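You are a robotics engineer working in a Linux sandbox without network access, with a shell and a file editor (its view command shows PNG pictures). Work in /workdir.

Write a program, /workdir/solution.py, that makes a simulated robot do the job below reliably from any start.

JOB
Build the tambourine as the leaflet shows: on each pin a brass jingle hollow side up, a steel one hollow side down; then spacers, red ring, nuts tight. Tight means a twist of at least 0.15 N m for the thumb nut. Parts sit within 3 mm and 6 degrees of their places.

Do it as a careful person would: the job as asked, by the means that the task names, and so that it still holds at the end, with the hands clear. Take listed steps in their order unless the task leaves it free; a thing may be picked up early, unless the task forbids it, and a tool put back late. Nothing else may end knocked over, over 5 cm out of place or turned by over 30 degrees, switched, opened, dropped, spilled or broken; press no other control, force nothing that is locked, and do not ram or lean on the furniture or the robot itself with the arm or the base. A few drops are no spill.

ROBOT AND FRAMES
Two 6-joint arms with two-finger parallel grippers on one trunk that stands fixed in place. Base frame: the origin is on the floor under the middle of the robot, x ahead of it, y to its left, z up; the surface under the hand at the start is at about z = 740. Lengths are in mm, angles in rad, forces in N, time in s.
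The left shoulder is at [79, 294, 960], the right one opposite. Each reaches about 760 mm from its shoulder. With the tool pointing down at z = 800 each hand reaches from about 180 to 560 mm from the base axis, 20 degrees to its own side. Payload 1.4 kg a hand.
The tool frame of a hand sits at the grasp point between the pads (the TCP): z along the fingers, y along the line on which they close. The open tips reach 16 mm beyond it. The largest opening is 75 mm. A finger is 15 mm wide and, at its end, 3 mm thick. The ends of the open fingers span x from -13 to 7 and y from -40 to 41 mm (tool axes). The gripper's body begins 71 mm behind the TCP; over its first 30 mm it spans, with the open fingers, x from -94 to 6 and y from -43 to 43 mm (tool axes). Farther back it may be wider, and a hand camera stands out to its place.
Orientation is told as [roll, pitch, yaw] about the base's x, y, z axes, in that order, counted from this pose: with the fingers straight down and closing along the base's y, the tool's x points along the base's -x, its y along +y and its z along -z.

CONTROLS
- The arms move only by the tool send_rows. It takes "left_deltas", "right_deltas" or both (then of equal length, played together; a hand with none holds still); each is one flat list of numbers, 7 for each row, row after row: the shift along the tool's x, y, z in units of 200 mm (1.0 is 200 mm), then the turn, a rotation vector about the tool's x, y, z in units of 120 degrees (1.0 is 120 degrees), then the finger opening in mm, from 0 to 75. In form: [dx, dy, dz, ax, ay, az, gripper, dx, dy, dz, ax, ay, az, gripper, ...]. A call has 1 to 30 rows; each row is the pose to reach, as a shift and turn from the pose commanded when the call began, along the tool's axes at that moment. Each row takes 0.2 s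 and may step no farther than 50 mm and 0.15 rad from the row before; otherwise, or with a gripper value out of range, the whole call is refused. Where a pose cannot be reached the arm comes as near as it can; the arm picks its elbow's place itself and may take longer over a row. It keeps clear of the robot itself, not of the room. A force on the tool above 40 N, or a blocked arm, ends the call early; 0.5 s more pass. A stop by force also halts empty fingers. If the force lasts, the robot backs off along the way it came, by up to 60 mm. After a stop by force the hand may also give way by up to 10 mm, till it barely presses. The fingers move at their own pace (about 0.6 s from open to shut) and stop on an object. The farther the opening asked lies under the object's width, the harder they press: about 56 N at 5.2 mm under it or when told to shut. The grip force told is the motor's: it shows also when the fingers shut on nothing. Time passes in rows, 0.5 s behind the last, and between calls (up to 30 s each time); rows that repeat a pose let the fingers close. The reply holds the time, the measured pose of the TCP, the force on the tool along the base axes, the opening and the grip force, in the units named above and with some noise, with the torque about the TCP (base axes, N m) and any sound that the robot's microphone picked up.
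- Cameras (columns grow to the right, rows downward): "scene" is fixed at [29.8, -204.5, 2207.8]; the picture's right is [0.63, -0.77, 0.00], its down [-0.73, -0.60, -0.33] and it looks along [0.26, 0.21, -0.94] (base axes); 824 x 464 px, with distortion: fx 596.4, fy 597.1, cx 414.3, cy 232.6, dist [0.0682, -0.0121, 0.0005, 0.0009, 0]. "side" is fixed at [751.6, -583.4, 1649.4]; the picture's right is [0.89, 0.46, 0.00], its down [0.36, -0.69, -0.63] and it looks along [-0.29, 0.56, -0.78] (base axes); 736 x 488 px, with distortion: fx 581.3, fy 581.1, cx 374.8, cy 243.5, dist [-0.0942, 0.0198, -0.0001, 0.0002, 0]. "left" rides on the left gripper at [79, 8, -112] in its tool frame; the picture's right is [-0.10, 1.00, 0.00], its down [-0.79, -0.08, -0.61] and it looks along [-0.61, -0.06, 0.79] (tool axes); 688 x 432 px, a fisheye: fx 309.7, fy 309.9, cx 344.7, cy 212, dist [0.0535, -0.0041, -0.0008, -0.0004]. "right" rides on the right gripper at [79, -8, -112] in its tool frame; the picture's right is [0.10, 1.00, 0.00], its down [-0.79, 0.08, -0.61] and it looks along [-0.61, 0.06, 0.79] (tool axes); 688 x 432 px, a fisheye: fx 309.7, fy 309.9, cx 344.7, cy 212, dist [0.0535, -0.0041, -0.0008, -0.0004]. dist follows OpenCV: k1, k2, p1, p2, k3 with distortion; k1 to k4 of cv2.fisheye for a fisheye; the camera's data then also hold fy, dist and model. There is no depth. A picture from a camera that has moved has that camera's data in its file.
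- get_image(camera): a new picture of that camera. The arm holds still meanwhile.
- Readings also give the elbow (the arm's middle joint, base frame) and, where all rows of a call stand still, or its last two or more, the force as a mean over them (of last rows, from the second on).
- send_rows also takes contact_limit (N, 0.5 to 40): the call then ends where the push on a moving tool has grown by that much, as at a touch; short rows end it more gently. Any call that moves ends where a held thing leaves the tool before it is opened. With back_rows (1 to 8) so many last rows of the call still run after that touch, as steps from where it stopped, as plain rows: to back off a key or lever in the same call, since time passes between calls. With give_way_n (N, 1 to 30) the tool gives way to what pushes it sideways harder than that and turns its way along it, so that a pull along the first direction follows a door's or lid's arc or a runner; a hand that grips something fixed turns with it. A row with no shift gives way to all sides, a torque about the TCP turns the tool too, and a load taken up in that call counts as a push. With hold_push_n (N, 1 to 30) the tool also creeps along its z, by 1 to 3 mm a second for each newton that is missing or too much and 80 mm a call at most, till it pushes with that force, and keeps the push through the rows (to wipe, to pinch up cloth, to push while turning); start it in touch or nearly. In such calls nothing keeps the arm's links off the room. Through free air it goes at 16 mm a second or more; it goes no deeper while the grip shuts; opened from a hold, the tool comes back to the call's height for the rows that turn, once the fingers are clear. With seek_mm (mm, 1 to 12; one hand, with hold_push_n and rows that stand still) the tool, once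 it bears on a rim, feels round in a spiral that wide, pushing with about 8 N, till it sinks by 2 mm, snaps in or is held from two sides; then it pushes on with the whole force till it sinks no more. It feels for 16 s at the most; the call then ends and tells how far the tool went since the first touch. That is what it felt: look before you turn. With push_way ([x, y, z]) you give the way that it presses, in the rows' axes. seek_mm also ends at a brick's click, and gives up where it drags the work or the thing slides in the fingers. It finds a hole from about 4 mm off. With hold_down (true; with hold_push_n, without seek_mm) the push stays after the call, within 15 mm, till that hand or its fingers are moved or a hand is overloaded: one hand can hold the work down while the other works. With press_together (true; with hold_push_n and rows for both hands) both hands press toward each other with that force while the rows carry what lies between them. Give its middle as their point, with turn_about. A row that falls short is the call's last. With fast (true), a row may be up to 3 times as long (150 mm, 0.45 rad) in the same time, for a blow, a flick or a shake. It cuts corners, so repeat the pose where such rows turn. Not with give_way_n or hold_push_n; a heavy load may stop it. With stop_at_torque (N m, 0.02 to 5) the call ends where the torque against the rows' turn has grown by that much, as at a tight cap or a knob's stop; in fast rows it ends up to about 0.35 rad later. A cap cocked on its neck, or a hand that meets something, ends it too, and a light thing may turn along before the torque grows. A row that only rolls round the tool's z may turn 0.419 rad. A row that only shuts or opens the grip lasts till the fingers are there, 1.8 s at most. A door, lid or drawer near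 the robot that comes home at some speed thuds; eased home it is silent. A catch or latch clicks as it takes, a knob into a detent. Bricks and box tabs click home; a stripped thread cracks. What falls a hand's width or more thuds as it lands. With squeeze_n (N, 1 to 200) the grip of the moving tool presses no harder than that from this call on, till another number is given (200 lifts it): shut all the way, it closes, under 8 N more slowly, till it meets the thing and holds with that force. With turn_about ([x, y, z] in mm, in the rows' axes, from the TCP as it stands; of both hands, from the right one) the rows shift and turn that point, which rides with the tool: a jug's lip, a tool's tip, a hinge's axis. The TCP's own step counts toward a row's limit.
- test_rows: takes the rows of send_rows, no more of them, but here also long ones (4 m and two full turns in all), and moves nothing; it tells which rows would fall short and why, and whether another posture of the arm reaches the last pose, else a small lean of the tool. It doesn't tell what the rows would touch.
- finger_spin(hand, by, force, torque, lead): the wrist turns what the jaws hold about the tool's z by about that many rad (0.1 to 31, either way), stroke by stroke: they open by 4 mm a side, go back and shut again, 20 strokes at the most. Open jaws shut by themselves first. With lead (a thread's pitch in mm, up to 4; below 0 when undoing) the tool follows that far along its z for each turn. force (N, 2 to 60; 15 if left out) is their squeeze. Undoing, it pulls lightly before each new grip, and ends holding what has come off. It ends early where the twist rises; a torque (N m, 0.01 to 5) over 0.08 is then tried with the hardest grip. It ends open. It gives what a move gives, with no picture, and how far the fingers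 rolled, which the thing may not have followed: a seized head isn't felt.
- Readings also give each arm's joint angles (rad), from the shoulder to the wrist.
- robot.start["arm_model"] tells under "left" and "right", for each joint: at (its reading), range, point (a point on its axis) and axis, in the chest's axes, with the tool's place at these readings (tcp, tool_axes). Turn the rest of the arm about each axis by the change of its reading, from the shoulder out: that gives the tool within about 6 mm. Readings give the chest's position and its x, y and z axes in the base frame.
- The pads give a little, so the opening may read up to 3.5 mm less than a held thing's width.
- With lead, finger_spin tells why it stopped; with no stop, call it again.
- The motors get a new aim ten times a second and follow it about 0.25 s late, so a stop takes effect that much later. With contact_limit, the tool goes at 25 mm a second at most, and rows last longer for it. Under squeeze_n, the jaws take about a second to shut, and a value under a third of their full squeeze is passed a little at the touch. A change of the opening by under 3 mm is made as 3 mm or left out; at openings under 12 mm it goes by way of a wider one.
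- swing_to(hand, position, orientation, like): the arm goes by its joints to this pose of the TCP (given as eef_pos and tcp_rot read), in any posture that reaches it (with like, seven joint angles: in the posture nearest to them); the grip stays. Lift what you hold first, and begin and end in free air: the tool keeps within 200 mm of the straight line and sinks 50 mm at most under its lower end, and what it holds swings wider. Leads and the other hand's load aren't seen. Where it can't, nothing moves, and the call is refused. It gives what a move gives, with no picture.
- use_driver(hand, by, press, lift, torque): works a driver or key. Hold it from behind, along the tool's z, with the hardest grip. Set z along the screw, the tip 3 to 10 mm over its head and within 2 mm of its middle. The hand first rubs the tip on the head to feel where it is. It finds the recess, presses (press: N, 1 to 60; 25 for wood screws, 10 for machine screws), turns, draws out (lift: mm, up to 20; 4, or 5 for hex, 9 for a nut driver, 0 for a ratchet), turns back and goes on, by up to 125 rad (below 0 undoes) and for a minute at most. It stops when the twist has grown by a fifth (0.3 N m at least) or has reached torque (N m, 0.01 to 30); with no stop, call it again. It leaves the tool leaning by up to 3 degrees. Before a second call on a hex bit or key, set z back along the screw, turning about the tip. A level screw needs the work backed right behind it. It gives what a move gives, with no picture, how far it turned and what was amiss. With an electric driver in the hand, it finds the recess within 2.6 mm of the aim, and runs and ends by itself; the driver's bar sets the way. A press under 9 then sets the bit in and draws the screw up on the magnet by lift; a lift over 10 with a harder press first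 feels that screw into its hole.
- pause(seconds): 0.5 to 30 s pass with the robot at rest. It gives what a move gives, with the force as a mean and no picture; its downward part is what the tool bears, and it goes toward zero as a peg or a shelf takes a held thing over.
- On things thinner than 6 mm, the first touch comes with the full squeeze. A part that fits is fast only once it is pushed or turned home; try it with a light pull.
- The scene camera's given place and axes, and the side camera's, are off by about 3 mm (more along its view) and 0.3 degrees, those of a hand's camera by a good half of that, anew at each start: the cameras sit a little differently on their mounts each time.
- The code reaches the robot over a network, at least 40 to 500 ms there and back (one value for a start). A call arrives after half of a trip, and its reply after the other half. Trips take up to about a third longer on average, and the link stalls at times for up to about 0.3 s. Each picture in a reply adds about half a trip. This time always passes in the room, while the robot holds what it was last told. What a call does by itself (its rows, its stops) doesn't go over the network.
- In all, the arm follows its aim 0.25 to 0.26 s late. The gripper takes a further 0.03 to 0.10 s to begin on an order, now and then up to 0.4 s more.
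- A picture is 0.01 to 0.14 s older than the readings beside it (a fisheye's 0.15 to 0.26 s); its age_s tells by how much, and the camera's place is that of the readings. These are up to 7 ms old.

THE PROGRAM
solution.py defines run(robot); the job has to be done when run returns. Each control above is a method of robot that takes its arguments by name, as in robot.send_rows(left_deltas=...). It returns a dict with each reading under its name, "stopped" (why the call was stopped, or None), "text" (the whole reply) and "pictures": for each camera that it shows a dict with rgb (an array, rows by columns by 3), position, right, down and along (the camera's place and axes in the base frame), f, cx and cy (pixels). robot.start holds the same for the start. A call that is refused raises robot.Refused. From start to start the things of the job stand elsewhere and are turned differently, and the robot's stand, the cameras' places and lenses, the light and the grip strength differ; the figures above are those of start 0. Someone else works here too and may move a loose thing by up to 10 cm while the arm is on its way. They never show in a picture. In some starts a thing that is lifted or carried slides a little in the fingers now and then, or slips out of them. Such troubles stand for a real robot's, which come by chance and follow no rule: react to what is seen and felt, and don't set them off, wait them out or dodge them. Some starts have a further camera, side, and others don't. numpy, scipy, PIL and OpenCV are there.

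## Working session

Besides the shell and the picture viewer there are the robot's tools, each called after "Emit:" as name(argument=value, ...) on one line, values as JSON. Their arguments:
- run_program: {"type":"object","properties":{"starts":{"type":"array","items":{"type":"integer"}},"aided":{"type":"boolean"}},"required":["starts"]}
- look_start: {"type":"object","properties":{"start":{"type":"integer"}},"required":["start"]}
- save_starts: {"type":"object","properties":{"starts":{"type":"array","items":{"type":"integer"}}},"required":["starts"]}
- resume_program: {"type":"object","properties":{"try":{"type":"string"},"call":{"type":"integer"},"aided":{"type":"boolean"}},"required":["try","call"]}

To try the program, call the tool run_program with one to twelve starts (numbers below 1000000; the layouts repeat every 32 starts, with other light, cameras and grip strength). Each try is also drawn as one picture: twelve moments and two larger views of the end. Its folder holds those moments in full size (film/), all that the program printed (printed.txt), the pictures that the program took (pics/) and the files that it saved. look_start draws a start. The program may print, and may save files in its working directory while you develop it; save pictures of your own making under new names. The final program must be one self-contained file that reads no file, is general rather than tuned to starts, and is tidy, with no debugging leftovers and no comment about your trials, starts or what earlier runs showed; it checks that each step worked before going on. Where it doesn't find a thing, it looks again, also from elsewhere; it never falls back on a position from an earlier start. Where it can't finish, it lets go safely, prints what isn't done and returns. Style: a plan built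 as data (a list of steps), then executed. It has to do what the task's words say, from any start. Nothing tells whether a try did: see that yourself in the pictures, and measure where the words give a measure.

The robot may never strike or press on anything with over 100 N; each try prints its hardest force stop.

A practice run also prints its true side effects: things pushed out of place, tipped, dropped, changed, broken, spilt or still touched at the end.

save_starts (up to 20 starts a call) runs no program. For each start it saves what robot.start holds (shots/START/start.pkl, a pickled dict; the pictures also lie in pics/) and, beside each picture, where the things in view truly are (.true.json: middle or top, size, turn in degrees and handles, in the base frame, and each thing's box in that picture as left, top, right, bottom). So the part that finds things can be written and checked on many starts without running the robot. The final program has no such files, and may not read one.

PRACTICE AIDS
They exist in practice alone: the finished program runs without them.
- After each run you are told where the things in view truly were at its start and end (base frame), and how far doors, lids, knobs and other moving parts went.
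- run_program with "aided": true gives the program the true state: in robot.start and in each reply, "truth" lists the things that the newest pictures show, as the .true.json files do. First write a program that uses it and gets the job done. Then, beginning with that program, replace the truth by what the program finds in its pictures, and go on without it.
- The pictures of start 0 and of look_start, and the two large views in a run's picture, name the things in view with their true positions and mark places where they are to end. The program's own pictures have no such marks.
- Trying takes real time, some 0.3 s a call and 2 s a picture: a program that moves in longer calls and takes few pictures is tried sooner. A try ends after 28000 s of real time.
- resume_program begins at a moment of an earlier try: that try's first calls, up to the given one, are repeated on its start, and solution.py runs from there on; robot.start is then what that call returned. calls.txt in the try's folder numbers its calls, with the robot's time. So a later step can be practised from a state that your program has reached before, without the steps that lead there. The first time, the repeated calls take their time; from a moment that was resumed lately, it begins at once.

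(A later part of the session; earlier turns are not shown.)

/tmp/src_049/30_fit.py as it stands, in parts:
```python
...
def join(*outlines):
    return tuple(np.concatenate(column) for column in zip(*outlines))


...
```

Emit:
run_program(starts=[125,186,100,96,97,98,99,135,105,106,107,111])

```text
start 125: the program ran to its end; ended at 2013 s after 853 calls; force stops 0; side effects: none; picture: runs/049_start125/film.png
truly, at the start (base frame, mm): pin ring middle [565.0, 192.0, 763.0], turned 94.0 degrees; top ring middle [629.0, 458.0, 745.0], turned -101.0 degrees; brass jingle middle [354.0, 24.0, 761.0], turned -104.0 degrees; steel jingle middle [506.0, -14.0, 761.0], turned -104.0 degrees; brass jingle middle [335.0, -51.0, 761.0], turned -104.0 degrees; steel jingle middle [486.0, -90.0, 761.0], turned -104.0 degrees; brass jingle middle [316.0, -127.0, 761.0], turned -104.0 degrees; steel jingle middle [467.0, -165.0, 761.0], turned -104.0 degrees; brass jingle middle [430.0, 5.0, 761.0], turned -104.0 degrees; steel jingle middle [581.0, -33.0, 761.0], turned -104.0 degrees; brass jingle middle [411.0, -70.0, 761.0], turned -104.0 degrees; steel jingle middle [562.0, -109.0, 761.0], turned -104.0 degrees; brass jingle middle [391.0, -146.0, 761.0], turned -104.0 degrees; steel jingle middle [543.0, -185.0, 761.0], turned -104.0 degrees; spacer middle [485.0, 616.0, 748.0], turned -124.0 degrees; spacer middle [461.0, 576.0, 748.0], turned -96.0 degrees
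truly, at the end (base frame, mm): pin ring middle [342.0, 189.0, 763.0], turned 42.0 degrees; top ring middle [342.0, 189.0, 773.0], turned 42.0 degrees; brass jingle middle [396.0, 258.0, 755.0], turned -144.0 degrees; steel jingle middle [396.0, 258.0, 760.0], turned -144.0 degrees; steel jingle middle [338.0, 277.0, 760.0], turned -137.0 degrees; brass jingle middle [268.0, 141.0, 755.0], turned -171.0 degrees; steel jingle middle [255.0, 201.0, 760.0], turned -6.0 degrees; steel jingle middle [420.0, 147.0, 760.0], turned -38.0 degrees; brass jingle middle [420.0, 148.0, 755.0], turned -178.0 degrees; steel jingle middle [376.0, 107.0, 760.0], turned 24.0 degrees; brass jingle middle [375.0, 107.0, 755.0], turned 31.0 degrees; steel jingle middle [268.0, 142.0, 760.0], turned 123.0 degrees; spacer middle [283.0, 254.0, 760.0], turned 96.0 degrees; spacer middle [316.0, 106.0, 760.0], turned -27.0 degrees; thumb nut middle [283.0, 254.0, 786.0], turned -27.0 degrees; thumb nut middle [316.0, 105.0, 786.0], turned 102.0 degrees
put a spacer on stud 6: the spacer is not where it was seen
screw a nut tight on stud 0: the left hand is held up on its way to [431. 206. 804.]
screw a nut tight on stud 0: the left hand is held up on its way to [431. 206. 803.]

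start 186: the program ran to its end; ended at 1910 s after 885 calls; force stops 0; side effects: none; picture: runs/049_start186/film.png
truly, at the start (base frame, mm): pin ring middle [555.0, 143.0, 763.0], turned -87.0 degrees; top ring middle [637.0, 404.0, 745.0], turned 77.0 degrees; brass jingle middle [410.0, -26.0, 761.0], turned -95.0 degrees; steel jingle middle [566.0, -39.0, 761.0], turned -95.0 degrees; brass jingle middle [404.0, -104.0, 761.0], turned -95.0 degrees; steel jingle middle [559.0, -117.0, 761.0], turned -95.0 degrees; brass jingle middle [398.0, -182.0, 761.0], turned -95.0 degrees; steel jingle middle [553.0, -195.0, 761.0], turned -95.0 degrees; brass jingle middle [488.0, -33.0, 761.0], turned -95.0 degrees; steel jingle middle [644.0, -46.0, 761.0], turned -95.0 degrees; brass jingle middle [482.0, -111.0, 761.0], turned -95.0 degrees; steel jingle middle [637.0, -123.0, 761.0], turned -95.0 degrees; brass jingle middle [475.0, -188.0, 761.0], turned -95.0 degrees; steel jingle middle [631.0, -201.0, 761.0], turned -95.0 degrees; spacer middle [404.0, 472.0, 748.0], turned 127.0 degrees; spacer middle [714.0, 203.0, 748.0], turned -44.0 degrees
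truly, at the end (base frame, mm): pin ring middle [335.0, 127.0, 763.0], turned -78.0 degrees; top ring middle [335.0, 127.0, 773.0], turned 42.0 degrees; brass jingle middle [389.0, 196.0, 755.0], turned -61.0 degrees; steel jingle middle [249.0, 139.0, 760.0], turned 33.0 degrees; brass jingle middle [332.0, 214.0, 755.0], turned -131.0 degrees; steel jingle middle [332.0, 215.0, 760.0], turned -98.0 degrees; brass jingle middle [249.0, 139.0, 755.0], turned 4.0 degrees; steel jingle middle [390.0, 196.0, 760.0], turned -85.0 degrees; brass jingle middle [413.0, 85.0, 755.0], turned -97.0 degrees; steel jingle middle [413.0, 85.0, 760.0], turned 47.0 degrees; brass jingle middle [368.0, 45.0, 755.0], turned 32.0 degrees; steel jingle middle [368.0, 46.0, 760.0], turned 21.0 degrees; brass jingle middle [260.0, 80.0, 755.0], turned -149.0 degrees; steel jingle middle [260.0, 80.0, 760.0], turned -1.0 degrees; spacer middle [422.0, 145.0, 760.0], turned -14.0 degrees; spacer middle [308.0, 43.0, 760.0], turned -16.0 degrees
put a steel jingle on pin 1: the right hand is held up on its way to [397. 183. 801.]

start 100: the program ran to its end; ended at 2086 s after 873 calls; force stops 0; side effects: none; picture: runs/049_start100/film.png
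truly, at the start (base frame, mm): pin ring middle [522.0, 24.0, 763.0], turned -92.0 degrees; top ring middle [572.0, 277.0, 745.0], turned -81.0 degrees; brass jingle middle [342.0, -173.0, 761.0], turned -92.0 degrees; steel jingle middle [498.0, -178.0, 761.0], turned -92.0 degrees; brass jingle middle [340.0, -251.0, 761.0], turned -92.0 degrees; steel jingle middle [496.0, -256.0, 761.0], turned -92.0 degrees; brass jingle middle [337.0, -329.0, 761.0], turned -92.0 degrees; steel jingle middle [493.0, -334.0, 761.0], turned -92.0 degrees; brass jingle middle [420.0, -175.0, 761.0], turned -92.0 degrees; steel jingle middle [576.0, -180.0, 761.0], turned -92.0 degrees; brass jingle middle [418.0, -253.0, 761.0], turned -92.0 degrees; steel jingle middle [574.0, -258.0, 761.0], turned -92.0 degrees; brass jingle middle [415.0, -331.0, 761.0], turned -92.0 degrees; steel jingle middle [571.0, -336.0, 761.0], turned -92.0 degrees; spacer middle [364.0, 61.0, 748.0], turned -10.0 degrees; spacer middle [348.0, -51.0, 748.0], turned 53.0 degrees
truly, at the end (base frame, mm): pin ring middle [329.0, 105.0, 763.0], turned -75.0 degrees; top ring middle [329.0, 106.0, 773.0], turned -75.0 degrees; brass jingle middle [241.0, 113.0, 755.0], turned -24.0 degrees; steel jingle middle [240.0, 113.0, 760.0], turned -44.0 degrees; brass jingle middle [320.0, 193.0, 755.0], turned -3.0 degrees; steel jingle middle [320.0, 193.0, 760.0], turned 7.0 degrees; brass jingle middle [379.0, 177.0, 755.0], turned -70.0 degrees; steel jingle middle [378.0, 177.0, 760.0], turned -76.0 degrees; brass jingle middle [408.0, 68.0, 755.0], turned -159.0 degrees; steel jingle middle [408.0, 68.0, 760.0], turned 3.0 degrees; brass jingle middle [366.0, 25.0, 755.0], turned -139.0 degrees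; steel jingle middle [366.0, 26.0, 760.0], turned 51.0 degrees; brass jingle middle [256.0, 55.0, 755.0], turned -126.0 degrees; steel jingle middle [256.0, 55.0, 760.0], turned 25.0 degrees; spacer middle [267.0, 168.0, 760.0], turned -88.0 degrees; spacer middle [413.0, 128.0, 760.0], turned 58.0 degrees

start 96: the program ran to its end; ended at 2153 s after 829 calls; force stops 0; side effects: none; picture: runs/049_start96/film.png
truly, at the start (base frame, mm): pin ring middle [399.0, 109.0, 763.0], turned -120.0 degrees; top ring middle [689.0, 389.0, 745.0], turned -73.0 degrees; brass jingle middle [337.0, -104.0, 761.0], turned -88.0 degrees; steel jingle middle [493.0, -99.0, 761.0], turned -88.0 degrees; brass jingle middle [339.0, -182.0, 761.0], turned -88.0 degrees; steel jingle middle [495.0, -177.0, 761.0], turned -88.0 degrees; brass jingle middle [341.0, -259.0, 761.0], turned -88.0 degrees; steel jingle middle [497.0, -255.0, 761.0], turned -88.0 degrees; brass jingle middle [415.0, -101.0, 761.0], turned -88.0 degrees; steel jingle middle [571.0, -97.0, 761.0], turned -88.0 degrees; brass jingle middle [417.0, -179.0, 761.0], turned -88.0 degrees; steel jingle middle [573.0, -175.0, 761.0], turned -88.0 degrees; brass jingle middle [419.0, -257.0, 761.0], turned -88.0 degrees; steel jingle middle [575.0, -253.0, 761.0], turned -88.0 degrees; spacer middle [245.0, 353.0, 748.0], turned -161.0 degrees; spacer middle [564.0, 167.0, 748.0], turned -102.0 degrees
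truly, at the end (base frame, mm): pin ring middle [345.0, 47.0, 763.0], turned -78.0 degrees; top ring middle [344.0, 48.0, 773.0], turned -78.0 degrees; brass jingle middle [398.0, 117.0, 755.0], turned 152.0 degrees; steel jingle middle [257.0, 59.0, 760.0], turned 121.0 degrees; brass jingle middle [258.0, 59.0, 755.0], turned -153.0 degrees; steel jingle middle [341.0, 135.0, 760.0], turned -99.0 degrees; brass jingle middle [341.0, 135.0, 755.0], turned -89.0 degrees; steel jingle middle [398.0, 116.0, 760.0], turned -88.0 degrees; brass jingle middle [422.0, 6.0, 755.0], turned -13.0 degrees; steel jingle middle [422.0, 7.0, 760.0], turned -8.0 degrees; brass jingle middle [377.0, -34.0, 755.0], turned -158.0 degrees; steel jingle middle [377.0, -35.0, 760.0], turned 5.0 degrees; brass jingle middle [270.0, 0.0, 755.0], turned -127.0 degrees; steel jingle middle [270.0, 0.0, 760.0], turned 10.0 degrees; spacer middle [431.0, 66.0, 760.0], turned 21.0 degrees; spacer middle [318.0, -37.0, 760.0], turned -49.0 degrees
put a spacer on stud 6: the spacer is not where it was seen

start 97: the program ran to its end; ended at 1734 s after 831 calls; force stops 0; side effects: none; picture: runs/049_start97/film.png
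truly, at the start (base frame, mm): pin ring middle [561.0, -21.0, 763.0], turned -10.0 degrees; top ring middle [519.0, 276.0, 745.0], turned 81.0 degrees; brass jingle middle [423.0, -196.0, 761.0], turned -93.0 degrees; steel jingle middle [579.0, -205.0, 761.0], turned -93.0 degrees; brass jingle middle [418.0, -274.0, 761.0], turned -93.0 degrees; steel jingle middle [574.0, -283.0, 761.0], turned -93.0 degrees; brass jingle middle [414.0, -352.0, 761.0], turned -93.0 degrees; steel jingle middle [569.0, -361.0, 761.0], turned -93.0 degrees; brass jingle middle [501.0, -201.0, 761.0], turned -93.0 degrees; steel jingle middle [656.0, -210.0, 761.0], turned -93.0 degrees; brass jingle middle [496.0, -278.0, 761.0], turned -93.0 degrees; steel jingle middle [652.0, -288.0, 761.0], turned -93.0 degrees; brass jingle middle [491.0, -356.0, 761.0], turned -93.0 degrees; steel jingle middle [647.0, -365.0, 761.0], turned -93.0 degrees; spacer middle [284.0, -81.0, 748.0], turned 76.0 degrees; spacer middle [417.0, 76.0, 748.0], turned 139.0 degrees
truly, at the end (base frame, mm): pin ring middle [342.0, 54.0, 763.0], turned 40.0 degrees; top ring middle [342.0, 54.0, 773.0], turned 40.0 degrees; brass jingle middle [256.0, 68.0, 755.0], turned -151.0 degrees; steel jingle middle [256.0, 68.0, 760.0], turned 40.0 degrees; brass jingle middle [342.0, 141.0, 755.0], turned 11.0 degrees; steel jingle middle [399.0, 121.0, 760.0], turned -96.0 degrees; brass jingle middle [399.0, 121.0, 755.0], turned -71.0 degrees; steel jingle middle [342.0, 141.0, 760.0], turned -90.0 degrees; brass jingle middle [418.0, 9.0, 755.0], turned -1.0 degrees; steel jingle middle [418.0, 9.0, 760.0], turned -5.0 degrees; brass jingle middle [372.0, -29.0, 755.0], turned -151.0 degrees; steel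 jingle middle [266.0, 10.0, 760.0], turned 11.0 degrees; brass jingle middle [266.0, 9.0, 755.0], turned -114.0 degrees; steel jingle middle [372.0, -29.0, 760.0], turned 13.0 degrees; spacer middle [313.0, -29.0, 760.0], turned 166.0 degrees; spacer middle [429.0, 69.0, 760.0], turned 45.0 degrees

start 98: the program ran to its end; ended at 1813 s after 855 calls; force stops 0; side effects: none; picture: runs/049_start98/film.png
truly, at the start (base frame, mm): pin ring middle [494.0, 112.0, 763.0], turned -9.0 degrees; top ring middle [581.0, 373.0, 745.0], turned -96.0 degrees; brass jingle middle [369.0, -65.0, 761.0], turned -102.0 degrees; steel jingle middle [521.0, -98.0, 761.0], turned -102.0 degrees; brass jingle middle [352.0, -141.0, 761.0], turned -102.0 degrees; steel jingle middle [504.0, -174.0, 761.0], turned -102.0 degrees; brass jingle middle [335.0, -217.0, 761.0], turned -102.0 degrees; steel jingle middle [488.0, -250.0, 761.0], turned -102.0 degrees; brass jingle middle [445.0, -81.0, 761.0], turned -102.0 degrees; steel jingle middle [597.0, -115.0, 761.0], turned -102.0 degrees; brass jingle middle [428.0, -158.0, 761.0], turned -102.0 degrees; steel jingle middle [581.0, -191.0, 761.0], turned -102.0 degrees; brass jingle middle [412.0, -234.0, 761.0], turned -102.0 degrees; steel jingle middle [564.0, -267.0, 761.0], turned -102.0 degrees; spacer middle [640.0, 123.0, 748.0], turned 95.0 degrees; spacer middle [302.0, 196.0, 748.0], turned -15.0 degrees
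truly, at the end (base frame, mm): pin ring middle [351.0, 88.0, 763.0], turned 41.0 degrees; top ring middle [351.0, 88.0, 773.0], turned -79.0 degrees; brass jingle middle [407.0, 155.0, 755.0], turned -63.0 degrees; steel jingle middle [265.0, 101.0, 760.0], turned 21.0 degrees; brass jingle middle [350.0, 176.0, 755.0], turned -175.0 degrees; steel jingle middle [350.0, 175.0, 760.0], turned -20.0 degrees; brass jingle middle [264.0, 101.0, 755.0], turned -11.0 degrees; steel jingle middle [407.0, 155.0, 760.0], turned -96.0 degrees; brass jingle middle [427.0, 44.0, 755.0], turned 172.0 degrees; steel jingle middle [427.0, 44.0, 760.0], turned -16.0 degrees; brass jingle middle [381.0, 5.0, 755.0], turned 20.0 degrees; steel jingle middle [381.0, 5.0, 760.0], turned -12.0 degrees; brass jingle middle [275.0, 42.0, 755.0], turned -144.0 degrees; steel jingle middle [275.0, 42.0, 760.0], turned 0.0 degrees; spacer middle [321.0, 5.0, 760.0], turned 140.0 degrees; spacer middle [437.0, 105.0, 760.0], turned -115.0 degrees

start 99: the program ran to its end; ended at 1777 s after 822 calls; force stops 0; side effects: none; picture: runs/049_start99/film.png
truly, at the start (base frame, mm): pin ring middle [638.0, 25.0, 763.0], turned -167.0 degrees; top ring middle [557.0, 334.0, 745.0], turned -94.0 degrees; brass jingle middle [397.0, -148.0, 761.0], turned -92.0 degrees; steel jingle middle [553.0, -153.0, 761.0], turned -92.0 degrees; brass jingle middle [394.0, -226.0, 761.0], turned -92.0 degrees; steel jingle middle [550.0, -231.0, 761.0], turned -92.0 degrees; brass jingle middle [392.0, -304.0, 761.0], turned -92.0 degrees; steel jingle middle [548.0, -309.0, 761.0], turned -92.0 degrees; brass jingle middle [475.0, -151.0, 761.0], turned -92.0 degrees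; steel jingle middle [631.0, -155.0, 761.0], turned -92.0 degrees; brass jingle middle [472.0, -229.0, 761.0], turned -92.0 degrees; steel jingle middle [628.0, -233.0, 761.0], turned -92.0 degrees; brass jingle middle [470.0, -307.0, 761.0], turned -92.0 degrees; steel jingle middle [626.0, -311.0, 761.0], turned -92.0 degrees; spacer middle [480.0, 162.0, 748.0], turned -149.0 degrees; spacer middle [483.0, -57.0, 748.0], turned -69.0 degrees
truly, at the end (base frame, mm): pin ring middle [331.0, 44.0, 763.0], turned 160.0 degrees; top ring middle [331.0, 44.0, 773.0], turned -81.0 degrees; brass jingle middle [244.0, 60.0, 755.0], turned -12.0 degrees; steel jingle middle [244.0, 60.0, 760.0], turned -5.0 degrees; brass jingle middle [331.0, 132.0, 755.0], turned -153.0 degrees; steel jingle middle [331.0, 132.0, 760.0], turned -55.0 degrees; brass jingle middle [387.0, 111.0, 755.0], turned -99.0 degrees; steel jingle middle [387.0, 111.0, 760.0], turned -106.0 degrees; brass jingle middle [407.0, 0.0, 755.0], turned -9.0 degrees; steel jingle middle [406.0, -1.0, 760.0], turned -4.0 degrees; brass jingle middle [361.0, -39.0, 755.0], turned -156.0 degrees; steel jingle middle [360.0, -39.0, 760.0], turned 1.0 degrees; brass jingle middle [254.0, 0.0, 755.0], turned -138.0 degrees; steel jingle middle [254.0, 0.0, 760.0], turned 18.0 degrees; spacer middle [418.0, 59.0, 760.0], turned 110.0 degrees; spacer middle [275.0, 113.0, 760.0], turned -124.0 degrees

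start 135: the program ran to its end; ended at 1831 s after 846 calls; force stops 0; side effects: none; picture: runs/049_start135/film.png
truly, at the start (base frame, mm): pin ring middle [514.0, 117.0, 763.0], turned 152.0 degrees; top ring middle [669.0, 435.0, 745.0], turned 101.0 degrees; brass jingle middle [400.0, -180.0, 761.0], turned -82.0 degrees; steel jingle middle [555.0, -159.0, 761.0], turned -82.0 degrees; brass jingle middle [411.0, -257.0, 761.0], turned -82.0 degrees; steel jingle middle [565.0, -236.0, 761.0], turned -82.0 degrees; brass jingle middle [421.0, -334.0, 761.0], turned -82.0 degrees; steel jingle middle [576.0, -313.0, 761.0], turned -82.0 degrees; brass jingle middle [477.0, -169.0, 761.0], turned -82.0 degrees; steel jingle middle [632.0, -148.0, 761.0], turned -82.0 degrees; brass jingle middle [488.0, -247.0, 761.0], turned -82.0 degrees; steel jingle middle [643.0, -226.0, 761.0], turned -82.0 degrees; brass jingle middle [498.0, -324.0, 761.0], turned -82.0 degrees; steel jingle middle [653.0, -303.0, 761.0], turned -82.0 degrees; spacer middle [612.0, -49.0, 748.0], turned 174.0 degrees; spacer middle [438.0, 450.0, 748.0], turned 155.0 degrees
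truly, at the end (base frame, mm): pin ring middle [343.0, 36.0, 763.0], turned 160.0 degrees; top ring middle [343.0, 37.0, 773.0], turned 40.0 degrees; brass jingle middle [343.0, 124.0, 755.0], turned -132.0 degrees; steel jingle middle [343.0, 124.0, 760.0], turned -39.0 degrees; brass jingle middle [400.0, 104.0, 755.0], turned 69.0 degrees; steel jingle middle [400.0, 103.0, 760.0], turned -18.0 degrees; brass jingle middle [257.0, 52.0, 755.0], turned -41.0 degrees; steel jingle middle [256.0, 51.0, 760.0], turned 111.0 degrees; brass jingle middle [372.0, -46.0, 755.0], turned -149.0 degrees; steel jingle middle [372.0, -47.0, 760.0], turned 36.0 degrees; brass jingle middle [266.0, -8.0, 755.0], turned -119.0 degrees; steel jingle middle [266.0, -8.0, 760.0], turned 16.0 degrees; steel jingle middle [418.0, -7.0, 760.0], turned 19.0 degrees; spacer middle [313.0, -46.0, 760.0], turned -85.0 degrees; spacer middle [287.0, 104.0, 760.0], turned 116.0 degrees; spacer middle [429.0, 52.0, 760.0], turned 166.0 degrees
put a spacer on stud 3: the left hand stopped: stopped in row 6 (left hand): the held thing left the tool; the commanded pose is now the measured one

start 105: the program ran to its end; ended at 1815 s after 816 calls; force stops 0; side effects: none; picture: runs/049_start105/film.png
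truly, at the start (base frame, mm): pin ring middle [501.0, 57.0, 763.0], turned 70.0 degrees; top ring middle [530.0, 453.0, 745.0], turned 58.0 degrees; brass jingle middle [357.0, -144.0, 761.0], turned -92.0 degrees; steel jingle middle [513.0, -149.0, 761.0], turned -92.0 degrees; brass jingle middle [354.0, -222.0, 761.0], turned -92.0 degrees; steel jingle middle [510.0, -227.0, 761.0], turned -92.0 degrees; brass jingle middle [352.0, -300.0, 761.0], turned -92.0 degrees; steel jingle middle [508.0, -305.0, 761.0], turned -92.0 degrees; brass jingle middle [435.0, -147.0, 761.0], turned -92.0 degrees; steel jingle middle [591.0, -152.0, 761.0], turned -92.0 degrees; brass jingle middle [432.0, -225.0, 761.0], turned -92.0 degrees; steel jingle middle [588.0, -230.0, 761.0], turned -92.0 degrees; brass jingle middle [430.0, -302.0, 761.0], turned -92.0 degrees; steel jingle middle [586.0, -308.0, 761.0], turned -92.0 degrees; spacer middle [603.0, 275.0, 748.0], turned -51.0 degrees; spacer middle [332.0, 138.0, 748.0], turned 15.0 degrees
truly, at the end (base frame, mm): pin ring middle [343.0, 48.0, 763.0], turned 42.0 degrees; top ring middle [343.0, 48.0, 773.0], turned 42.0 degrees; brass jingle middle [256.0, 60.0, 755.0], turned -80.0 degrees; steel jingle middle [256.0, 61.0, 760.0], turned -140.0 degrees; brass jingle middle [340.0, 136.0, 755.0], turned -148.0 degrees; steel jingle middle [339.0, 136.0, 760.0], turned -144.0 degrees; brass jingle middle [397.0, 118.0, 755.0], turned 21.0 degrees; steel jingle middle [397.0, 119.0, 760.0], turned 15.0 degrees; brass jingle middle [421.0, 8.0, 755.0], turned -12.0 degrees; steel jingle middle [421.0, 7.0, 760.0], turned -9.0 degrees; brass jingle middle [376.0, -33.0, 755.0], turned -153.0 degrees; steel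 jingle middle [376.0, -33.0, 760.0], turned 8.0 degrees; brass jingle middle [269.0, 1.0, 755.0], turned -118.0 degrees; steel jingle middle [269.0, 1.0, 760.0], turned 12.0 degrees; spacer middle [317.0, -35.0, 760.0], turned -25.0 degrees; spacer middle [284.0, 114.0, 760.0], turned -65.0 degrees

start 106: the program ran to its end; ended at 1918 s after 915 calls; force stops 0; side effects: none; picture: runs/049_start106/film.png
truly, at the start (base frame, mm): pin ring middle [548.0, 149.0, 763.0], turned -94.0 degrees; top ring middle [676.0, 505.0, 745.0], turned -156.0 degrees; brass jingle middle [378.0, -28.0, 761.0], turned -102.0 degrees; steel jingle middle [530.0, -60.0, 761.0], turned -102.0 degrees; brass jingle middle [362.0, -104.0, 761.0], turned -102.0 degrees; steel jingle middle [514.0, -136.0, 761.0], turned -102.0 degrees; brass jingle middle [346.0, -181.0, 761.0], turned -102.0 degrees; steel jingle middle [498.0, -213.0, 761.0], turned -102.0 degrees; brass jingle middle [454.0, -44.0, 761.0], turned -102.0 degrees; steel jingle middle [607.0, -76.0, 761.0], turned -102.0 degrees; brass jingle middle [438.0, -120.0, 761.0], turned -102.0 degrees; steel jingle middle [591.0, -152.0, 761.0], turned -102.0 degrees; brass jingle middle [422.0, -197.0, 761.0], turned -102.0 degrees; steel jingle middle [575.0, -228.0, 761.0], turned -102.0 degrees; spacer middle [474.0, 498.0, 748.0], turned 12.0 degrees; spacer middle [497.0, 325.0, 748.0], turned -171.0 degrees
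truly, at the end (base frame, mm): pin ring middle [336.0, 124.0, 763.0], turned -78.0 degrees; top ring middle [335.0, 124.0, 773.0], turned 162.0 degrees; brass jingle middle [389.0, 194.0, 755.0], turned -116.0 degrees; steel jingle middle [261.0, 77.0, 760.0], turned -23.0 degrees; steel jingle middle [332.0, 212.0, 760.0], turned -25.0 degrees; steel jingle middle [389.0, 193.0, 760.0], turned -10.0 degrees; brass jingle middle [413.0, 83.0, 755.0], turned 111.0 degrees; steel jingle middle [413.0, 83.0, 760.0], turned -19.0 degrees; brass jingle middle [369.0, 42.0, 755.0], turned 23.0 degrees; steel jingle middle [369.0, 42.0, 760.0], turned 36.0 degrees; brass jingle middle [261.0, 77.0, 755.0], turned -152.0 degrees; steel jingle middle [249.0, 136.0, 760.0], turned -3.0 degrees; spacer middle [309.0, 40.0, 760.0], turned -23.0 degrees; spacer middle [277.0, 189.0, 760.0], turned 79.0 degrees; spacer middle [422.0, 143.0, 760.0], turned -102.0 degrees; thumb nut middle [309.0, 40.0, 786.0], turned -10.0 degrees
put a spacer on stud 6: the spacer is not where it was seen
put a spacer on stud 6: the spacer is not where it was seen
put a spacer on stud 6: the spacer is not where it was seen
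put a spacer on stud 6: the spacer is not where it was seen

start 107: the program ran to its end; ended at 1889 s after 891 calls; force stops 0; side effects: none; picture: runs/049_start107/film.png
truly, at the start (base frame, mm): pin ring middle [551.0, 22.0, 763.0], turned 156.0 degrees; top ring middle [589.0, 294.0, 745.0], turned 88.0 degrees; brass jingle middle [406.0, -185.0, 761.0], turned -104.0 degrees; steel jingle middle [557.0, -224.0, 761.0], turned -104.0 degrees; brass jingle middle [386.0, -261.0, 761.0], turned -104.0 degrees; steel jingle middle [538.0, -300.0, 761.0], turned -104.0 degrees; brass jingle middle [367.0, -337.0, 761.0], turned -104.0 degrees; steel jingle middle [518.0, -375.0, 761.0], turned -104.0 degrees; brass jingle middle [481.0, -205.0, 761.0], turned -104.0 degrees; steel jingle middle [632.0, -243.0, 761.0], turned -104.0 degrees; brass jingle middle [462.0, -280.0, 761.0], turned -104.0 degrees; steel jingle middle [613.0, -319.0, 761.0], turned -104.0 degrees; brass jingle middle [443.0, -356.0, 761.0], turned -104.0 degrees; steel jingle middle [594.0, -394.0, 761.0], turned -104.0 degrees; spacer middle [357.0, 145.0, 748.0], turned -49.0 degrees; spacer middle [297.0, 155.0, 748.0], turned -118.0 degrees
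truly, at the end (base frame, mm): pin ring middle [330.0, 48.0, 763.0], turned 165.0 degrees; top ring middle [330.0, 48.0, 773.0], turned 45.0 degrees; brass jingle middle [242.0, 56.0, 755.0], turned -22.0 degrees; steel jingle middle [242.0, 56.0, 760.0], turned 77.0 degrees; steel jingle middle [322.0, 135.0, 760.0], turned -75.0 degrees; brass jingle middle [380.0, 120.0, 755.0], turned 10.0 degrees; steel jingle middle [380.0, 120.0, 760.0], turned 10.0 degrees; brass jingle middle [409.0, 11.0, 755.0], turned -10.0 degrees; steel jingle middle [409.0, 11.0, 760.0], turned -4.0 degrees; brass jingle middle [367.0, -32.0, 755.0], turned -151.0 degrees; steel jingle middle [367.0, -31.0, 760.0], turned 10.0 degrees; brass jingle middle [258.0, -2.0, 755.0], turned -153.0 degrees; steel jingle middle [257.0, -2.0, 760.0], turned 15.0 degrees; spacer middle [268.0, 111.0, 760.0], turned -137.0 degrees; spacer middle [415.0, 71.0, 760.0], turned 165.0 degrees; spacer middle [307.0, -36.0, 760.0], turned 151.0 degrees

start 111: the program ran to its end; ended at 1906 s after 938 calls; force stops 0; side effects: none; picture: runs/049_start111/film.png
truly, at the start (base frame, mm): pin ring middle [498.0, 22.0, 763.0], turned -104.0 degrees; top ring middle [480.0, 291.0, 745.0], turned -90.0 degrees; brass jingle middle [338.0, -187.0, 761.0], turned -90.0 degrees; steel jingle middle [494.0, -185.0, 761.0], turned -90.0 degrees; brass jingle middle [338.0, -265.0, 761.0], turned -90.0 degrees; steel jingle middle [494.0, -263.0, 761.0], turned -90.0 degrees; brass jingle middle [339.0, -343.0, 761.0], turned -90.0 degrees; steel jingle middle [495.0, -341.0, 761.0], turned -90.0 degrees; brass jingle middle [416.0, -186.0, 761.0], turned -90.0 degrees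; steel jingle middle [572.0, -185.0, 761.0], turned -90.0 degrees; brass jingle middle [416.0, -264.0, 761.0], turned -90.0 degrees; steel jingle middle [572.0, -263.0, 761.0], turned -90.0 degrees; brass jingle middle [417.0, -342.0, 761.0], turned -90.0 degrees; steel jingle middle [573.0, -341.0, 761.0], turned -90.0 degrees; spacer middle [626.0, 169.0, 748.0], turned 129.0 degrees; spacer middle [608.0, 350.0, 748.0], turned 138.0 degrees
truly, at the end (base frame, mm): pin ring middle [335.0, 39.0, 763.0], turned -72.0 degrees; top ring middle [334.0, 39.0, 773.0], turned -72.0 degrees; brass jingle middle [247.0, 42.0, 755.0], turned 1.0 degrees; steel jingle middle [248.0, 42.0, 760.0], turned -40.0 degrees; brass jingle middle [382.0, 112.0, 755.0], turned 5.0 degrees; steel jingle middle [382.0, 112.0, 760.0], turned -82.0 degrees; steel jingle middle [323.0, 125.0, 760.0], turned -74.0 degrees; brass jingle middle [416.0, 5.0, 755.0], turned -1.0 degrees; steel jingle middle [417.0, 5.0, 760.0], turned 4.0 degrees; brass jingle middle [265.0, -15.0, 755.0], turned -119.0 degrees; steel jingle middle [265.0, -16.0, 760.0], turned 18.0 degrees; brass jingle middle [376.0, -40.0, 755.0], turned -131.0 degrees; steel jingle middle [376.0, -40.0, 760.0], turned 32.0 degrees; spacer middle [316.0, -47.0, 760.0], turned 179.0 degrees; spacer middle [270.0, 98.0, 760.0], turned 7.0 degrees; spacer middle [418.0, 66.0, 760.0], turned 150.0 degrees
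screw a nut tight on stud 6: the left hand is held up on its way to [310. -46. 804.]
```

```bash
cd /workdir; cat > /tmp/chk.py <<'E'
import re,sys,glob
for f in sorted(glob.glob(f'runs/{sys.argv[1]}_start*/log.txt')):
    L=open(f).read().split('\n'); out=[]; cur=None
    for l in L:
        m=re.match(r'\d+ STEP (screw|try).* stud (\d)',l)
        if m: cur=[m[1]+m[2],None,[]]; out.append(cur)
        elif cur and re.match(r'\d+    nut ',l):
            v=re.findall(r'\[([^\]]*)\]',l); 
            if float(l.split()[2])>.6: cur[1]=float(v[0].split()[2])
        elif cur and 'twist' in l: cur[2].append(float(l.split()[2]))
    print(f.split('/')[1],L[-2].split()[1],' | '.join(f"{a} z{b} {max(c[-2:]):.2f}/{len(c)}" for a,b,c in out if c))
E
python /tmp/chk.py 049; ls runs/049_start125 | head -30; ls runs/049_start125/film
```

```text
049_start100 DONE screw0 z47.3 0.36/4 | screw3 z47.4 0.41/4 | screw6 z47.9 0.39/37 | try0 z46.9 0.47/3 | try3 z47.0 0.48/2 | try6 z47.3 0.42/2
049_start105 DONE screw0 z48.1 0.37/4 | screw3 z48.0 0.43/7 | screw6 z48.4 0.37/5 | try0 z47.7 0.41/2 | try3 z47.2 0.50/2 | try6 z48.1 0.46/2
049_start106 DONE screw0 z47.6 0.38/5 | screw3 z47.7 0.46/5 | screw6 z48.3 0.38/6 | try0 z47.4 0.49/3 | try3 z47.6 0.47/3 | try6 z48.0 0.43/2
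049_start107 DONE screw0 z47.9 0.41/6 | screw3 z47.7 0.36/5 | screw6 z48.3 0.35/5 | try0 z47.5 0.39/2 | try3 z47.6 0.48/2 | try6 z48.1 0.42/2
049_start111 DONE screw0 z48.1 0.38/3 | screw3 z47.8 0.37/5 | screw6 z49.1 0.40/38 | try0 z47.5 0.37/2 | try3 z47.6 0.43/3 | try6 z48.6 0.40/2
049_start125 DONE screw0 z47.2 0.46/5 | screw3 z47.1 0.44/6 | screw6 z48.3 0.42/6 | try0 z47.0 0.44/2 | try3 z46.8 0.39/2 | try6 z48.0 0.37/2
049_start135 DONE screw0 z47.3 0.38/6 | screw3 z47.5 0.35/5 | screw6 z48.0 0.42/5 | try0 z46.9 0.42/2 | try3 z47.1 0.49/2 | try6 z47.9 0.39/2
049_start186 DONE screw0 z47.9 0.40/4 | screw3 z47.9 0.41/5 | screw6 z48.4 0.46/5 | try0 z47.8 0.44/2 | try3 z47.7 0.44/2 | try6 z48.0 0.44/2
049_start96 DONE screw0 z47.6 0.39/7 | screw3 z47.5 0.37/4 | screw6 z48.1 0.40/6 | try0 z47.1 0.42/2 | try3 z47.3 0.41/3 | try6 z47.6 0.50/2
049_start97 DONE screw0 z48.1 0.37/4 | screw3 z48.1 0.34/3 | screw6 z48.9 0.38/5 | try0 z47.8 0.45/2 | try3 z47.8 0.41/2 | try6 z48.6 0.45/2
049_start98 DONE screw0 z47.7 0.45/8 | screw3 z47.3 0.38/4 | screw6 z48.7 0.38/3 | try0 z47.4 0.44/2 | try3 z47.0 0.39/2 | try6 z48.1 0.49/3
049_start99 DONE screw0 z48.1 0.37/5 | screw3 z48.3 0.37/4 | screw6 z48.5 0.37/3 | try0 z47.8 0.40/2 | try3 z48.0 0.44/2 | try6 z48.0 0.42/3
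calls.txt
film
film.png
log.txt
pics
printed.txt
records.pkl
solution.py
state_1.pkl
state_10.pkl
state_11.pkl
state_12.pkl
state_13.pkl
state_14.pkl
state_15.pkl
state_16.pkl
state_17.pkl
state_18.pkl
state_19.pkl
state_2.pkl
state_20.pkl
state_21.pkl
state_22.pkl
state_23.pkl
state_24.pkl
state_25.pkl
state_26.pkl
state_27.pkl
state_3.pkl
state_4.pkl
00_0s.png
01_58s.png
02_116s.png
03_195s.png
04_305s.png
05_475s.png
06_772s.png
07_941s.png
08_1105s.png
09_1330s.png
10_1642s.png
11_2013s.png
```

View /workdir/runs/049_start135/film.png

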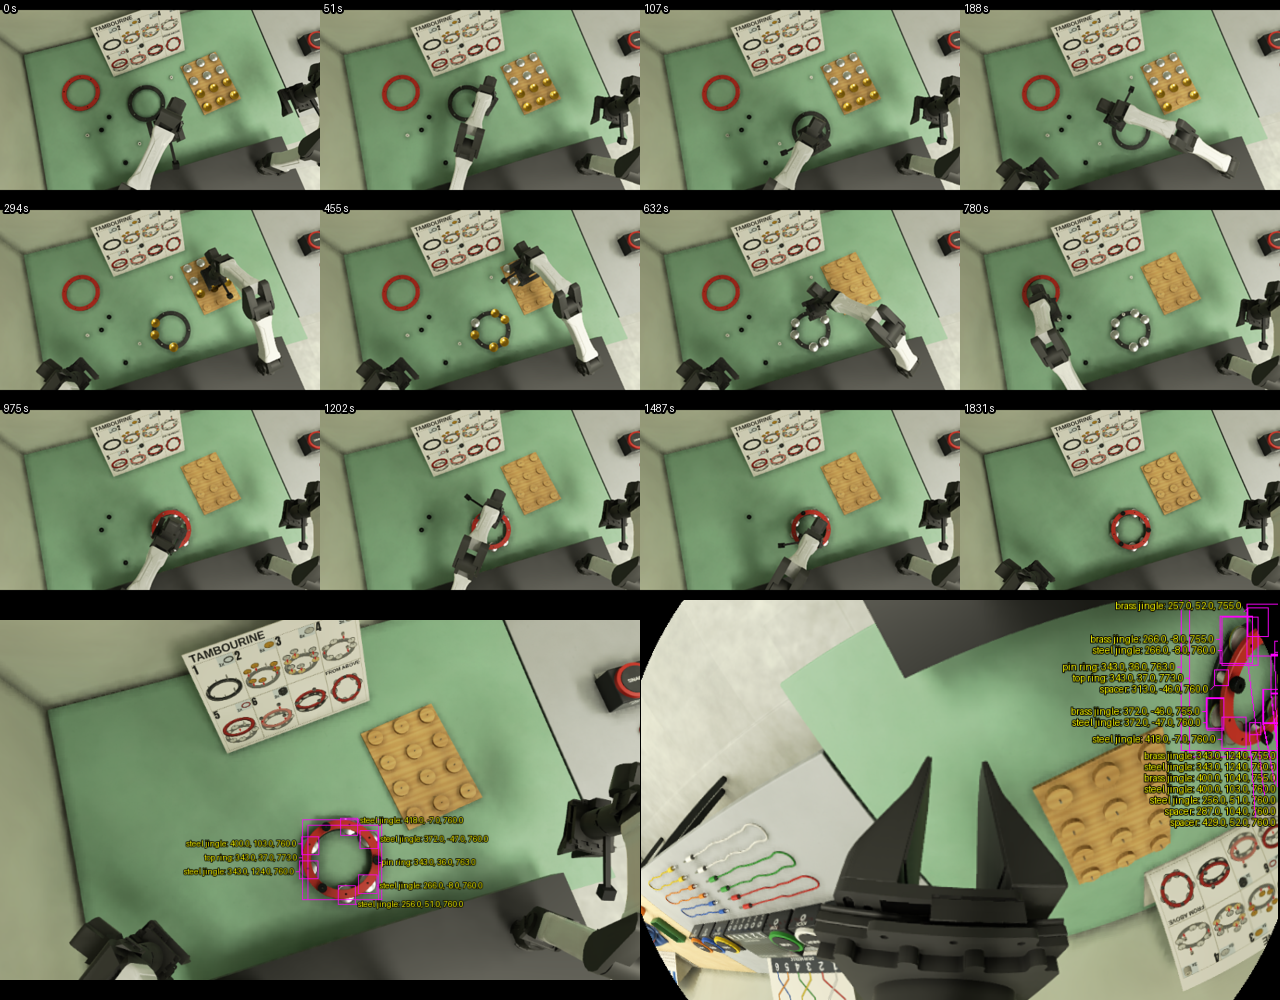

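```bash
cd /workdir && for r in 106 96 125; do echo == $r; awk '/STEP put a spacer on stud 0/{f=1} /STEP put the red/{f=0} f' runs/049_start$r/log.txt | grep "STEP\|fetch\|TROUBLE\|overview" | sed "s/'brass jingle.*'spacer'/'spacer'/" | cut -c1-260; grep -m1 overview runs/049_start$r/log.txt | sed "s/.*'spacer'/'spacer'/"; done; for r in 125 111 186; do echo == $r; grep -B7 "TROUBLE.*held up" runs/049_start$r/log.txt | cut -c1-170; done
```

```text
== 106
732 STEP put a spacer on stud 0 0 call 378
742   fetch left spacer [425. 268.] lean 0.0 1.0 79 [0.6 1.2 0.2] None
781 STEP put a spacer on stud 3 0 call 403
790   fetch left spacer [504. 327.] lean 0.0 1.0 79 [-4.3  0.5  0.5] None
823 STEP put a spacer on stud 6 0 call 426
828   fetch left spacer [514. 269.] lean 0.0 0.0 0 [0. 0. 0.] None
828 TROUBLE the spacer is not where it was seen 
828 STEP put a spacer on stud 6 1 call 428
833 overview {'red ring': [[683.0, 506.0]], 'spacer': [[328.0, 244.0], [480.0, 499.0]], 'nut': [[325.0, 611.0], [295.0, 367.0], [291.0, 272.0]]}
842   fetch left spacer [328. 244.] lean 0.0 0.32 25 [  4.7 -14.9   1.9] None
848   fetch left spacer [284. 273.] lean 0.0 0.18 14 [-0.2  2.8 -2.2] None
848 TROUBLE the spacer is not where it was seen 
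848 STEP put a spacer on stud 6 2 call 436
852 overview {'red ring': [[683.0, 506.0]], 'spacer': [[329.0, 244.0], [480.0, 499.0]], 'nut': [[325.0, 611.0], [295.0, 367.0], [291.0, 272.0]]}
861   fetch left spacer [329. 244.] lean 0.0 0.34 27 [  4.5 -13.4   3.4] None
865   fetch left spacer [285. 273.] lean 0.0 0.33 26 [ 0.6 -3.1  1.4] None
865 TROUBLE the spacer is not where it was seen 
865 STEP put a spacer on stud 6 3 call 444
871 overview {'red ring': [[683.0, 506.0]], 'spacer': [[328.0, 244.0], [480.0, 499.0]], 'nut': [[325.0, 611.0], [295.0, 367.0], [291.0, 272.0]]}
880   fetch left spacer [328. 244.] lean 0.0 0.27 21 [  4.8 -14.2   1.9] None
880 TROUBLE the spacer is not where it was seen 
880 STEP put a spacer on stud 6 4 call 450
886 overview {'red ring': [[683.0, 506.0]], 'spacer': [[328.0, 244.0], [480.0, 499.0]], 'nut': [[325.0, 611.0], [295.0, 367.0], [291.0, 272.0]]}
894   fetch left spacer [480. 499.] lean 0.0 1.0 79 [-6.2  1.7  0.6] None
'spacer': [[514.0, 269.0], [412.0, 158.0], [504.0, 327.0], [480.0, 499.0]], 'nut': [[325.0, 611.0], [295.0, 367.0], [291.0, 272.0]]}
== 96
748 STEP put a spacer on stud 0 0 call 305
759   fetch left spacer [244. 352.] lean 0.0 0.99 78 [-1.8  1.4 -0.1] None
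801 STEP put a spacer on stud 3 0 call 327
811   fetch left spacer [332. 419.] lean 0.0 1.0 79 [-2.6  0.9  0.4] None
859 STEP put a spacer on stud 6 0 call 352
867   fetch left spacer [393. 248.] lean 0.0 0.0 0 [0. 0. 0.] None
867 TROUBLE the spacer is not where it was seen 
867 STEP put a spacer on stud 6 1 call 354
872 overview {'red ring': [[686.0, 386.0]], 'spacer': [[563.0, 165.0]], 'nut': [[366.0, 619.0], [602.0, 583.0], [241.0, 299.0]]}
882   fetch left spacer [563. 165.] lean 0.3 0.95 75 [-0.7  4.6 -0.6] None
'spacer': [[393.0, 248.0], [563.0, 165.0], [332.0, 419.0], [244.0, 352.0]], 'nut': [[366.0, 618.0], [602.0, 583.0], [241.0, 299.0]]}
== 125
741 STEP put a spacer on stud 0 0 call 332
753   fetch left spacer [467. 582.] lean 0.0 0.95 75 [-8.3 -0.   2.1] None
786 STEP put a spacer on stud 3 0 call 353
796   fetch left spacer [492. 622.] lean 0.3 1.0 79 [-7.9 -2.6  1.5] None
834 STEP put a spacer on stud 6 0 call 375
841   fetch left spacer [601. 319.] lean 0.3 0.0 0 [0. 0. 0.] None
841 TROUBLE the spacer is not where it was seen 
841 STEP put a spacer on stud 6 1 call 377
847 overview {'red ring': [[635.0, 461.0]], 'spacer': [[596.0, 647.0]], 'nut': [[482.0, 728.0], [328.0, 688.0], [337.0, 580.0]]}
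858   fetch left spacer [596. 647.] lean 0.72 1.0 79 [-9.6 -0.3  1.2] None
894   fetch left spacer [459. 483.] lean 0.0 1.0 79 [1.8 0.4 0.9] None
'spacer': [[601.0, 319.0], [492.0, 622.0], [596.0, 647.0], [467.0, 582.0]], 'nut': [[482.0, 728.0], [328.0, 688.0], [337.0, 580.0]]}
== 125
1056    nut 0.95 87 [ 0.5  0.1 52.6] [-0.3 -0.8 14.2] [345.2 186.5 740. ] yaw 13.3
1068    stroke 28 6 0.0 [2.9 0.9 5.3] [-14. -22.   3.] False
1079   approach left [  1.2   3.5 -10.   10.3  -1.2   1.7] [ 0.7 -0.8  0.9]
1079     ring 0.95 207 3 [ 0.2  0.2 -0.3] [-0.2  0.1 -0.3]
1079    nut 0.98 90 [ 0.5  0.1 51.7] [-0.6  0.3 15.1] [345.4 186.7 739.7] yaw 13.0
1089    stroke 28 6 0.0 [0.6 1.1 6.3] [-37. -30.   6.] False
1099   approach left [ -6.2 -24.4  -0.6  57.1  -6.3 -10.3] [-9.7  2.5  9. ]
1099 TROUBLE the left hand is held up on its way to [431. 206. 804.] 
1099 STEP screw a nut tight on stud 0 1 call 486
1103 overview {'red ring': [[351.0, 195.0]], 'nut': [[482.0, 728.0], [328.0, 688.0]]}
1114   approach left [ -3.2 -17.9  -1.3  49.7  -7.9 -14.3] [-9.1  1.   7. ]
1114     ring 0.95 232 4 [ 0.7  0.2 -0.9] [-0.1  0.  -0.1]
1114    nut 0.96 67 [ 0.5 -0.  51.1] [  0.6 -11.1  22.7] [346.1 186.9 739.1] yaw 12.9
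1118   approach left [ -6.1 -28.8   3.2  59.8  -8.3 -11.9] [-11.1   2.3   9.9]
1118 TROUBLE the left hand is held up on its way to [431. 206. 803.] 
== 111
1648    nut 0.91 84 [ 0.3  0.  50.6] [ 0.2  2.1 13.9] [335.2  38.9 740.2] yaw 12.5
1653 ADRIFT left stopped in row 4 (left hand): the torque grew by the amount asked; the commanded pose is now the measured one "01.0, 1223.0]\nleft joints allow a turn ab
1653    stroke 28 6 0.0 [ 1.1 -0.3  2.6] [-39. -27.  -4.] True
1662   approach left [-2.  -1.6  7.1 -2.6 -1.3 -2.6] [-0.6  1.7 -0.9]
1662     ring 0.95 142 1 [-1.5 -1.2 -0.1] [-0.2 -0.   1.6]
1662    nut 0.91 84 [ 0.4 -0.1 50.7] [ 1.8 -3.7 12.2] [333.8  37.7 739.9] yaw 14.1
1666   approach left [ -6.5 -25.6  -6.4  76.   -4.7 -14.2] [-6.8 10.6 12.1]
1666 TROUBLE the left hand is held up on its way to [310. -46. 804.] 
== 186
440   approach right [ 2.8  2.  -5.4  6.4  5.5  5.8] [ 0.2  0.7 -0. ]
440    lying 0.92 110 [ 6.3  1.3 -2. ]
440   around [-2.7  0.   0. ]
444   touch -2.2 [-2.  -0.3  3.5]
444    lying 0.72 66 [ 2.5 -0.6  0.1]
446   closed 43.2 [-6.7 -0.9 13.9]
454   approach right [  0.7  -5.  -23.2  12.7   7.7   1.1] [3.2 2.7 9.1]
454 TROUBLE the right hand is held up on its way to [397. 183. 801.] 
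```

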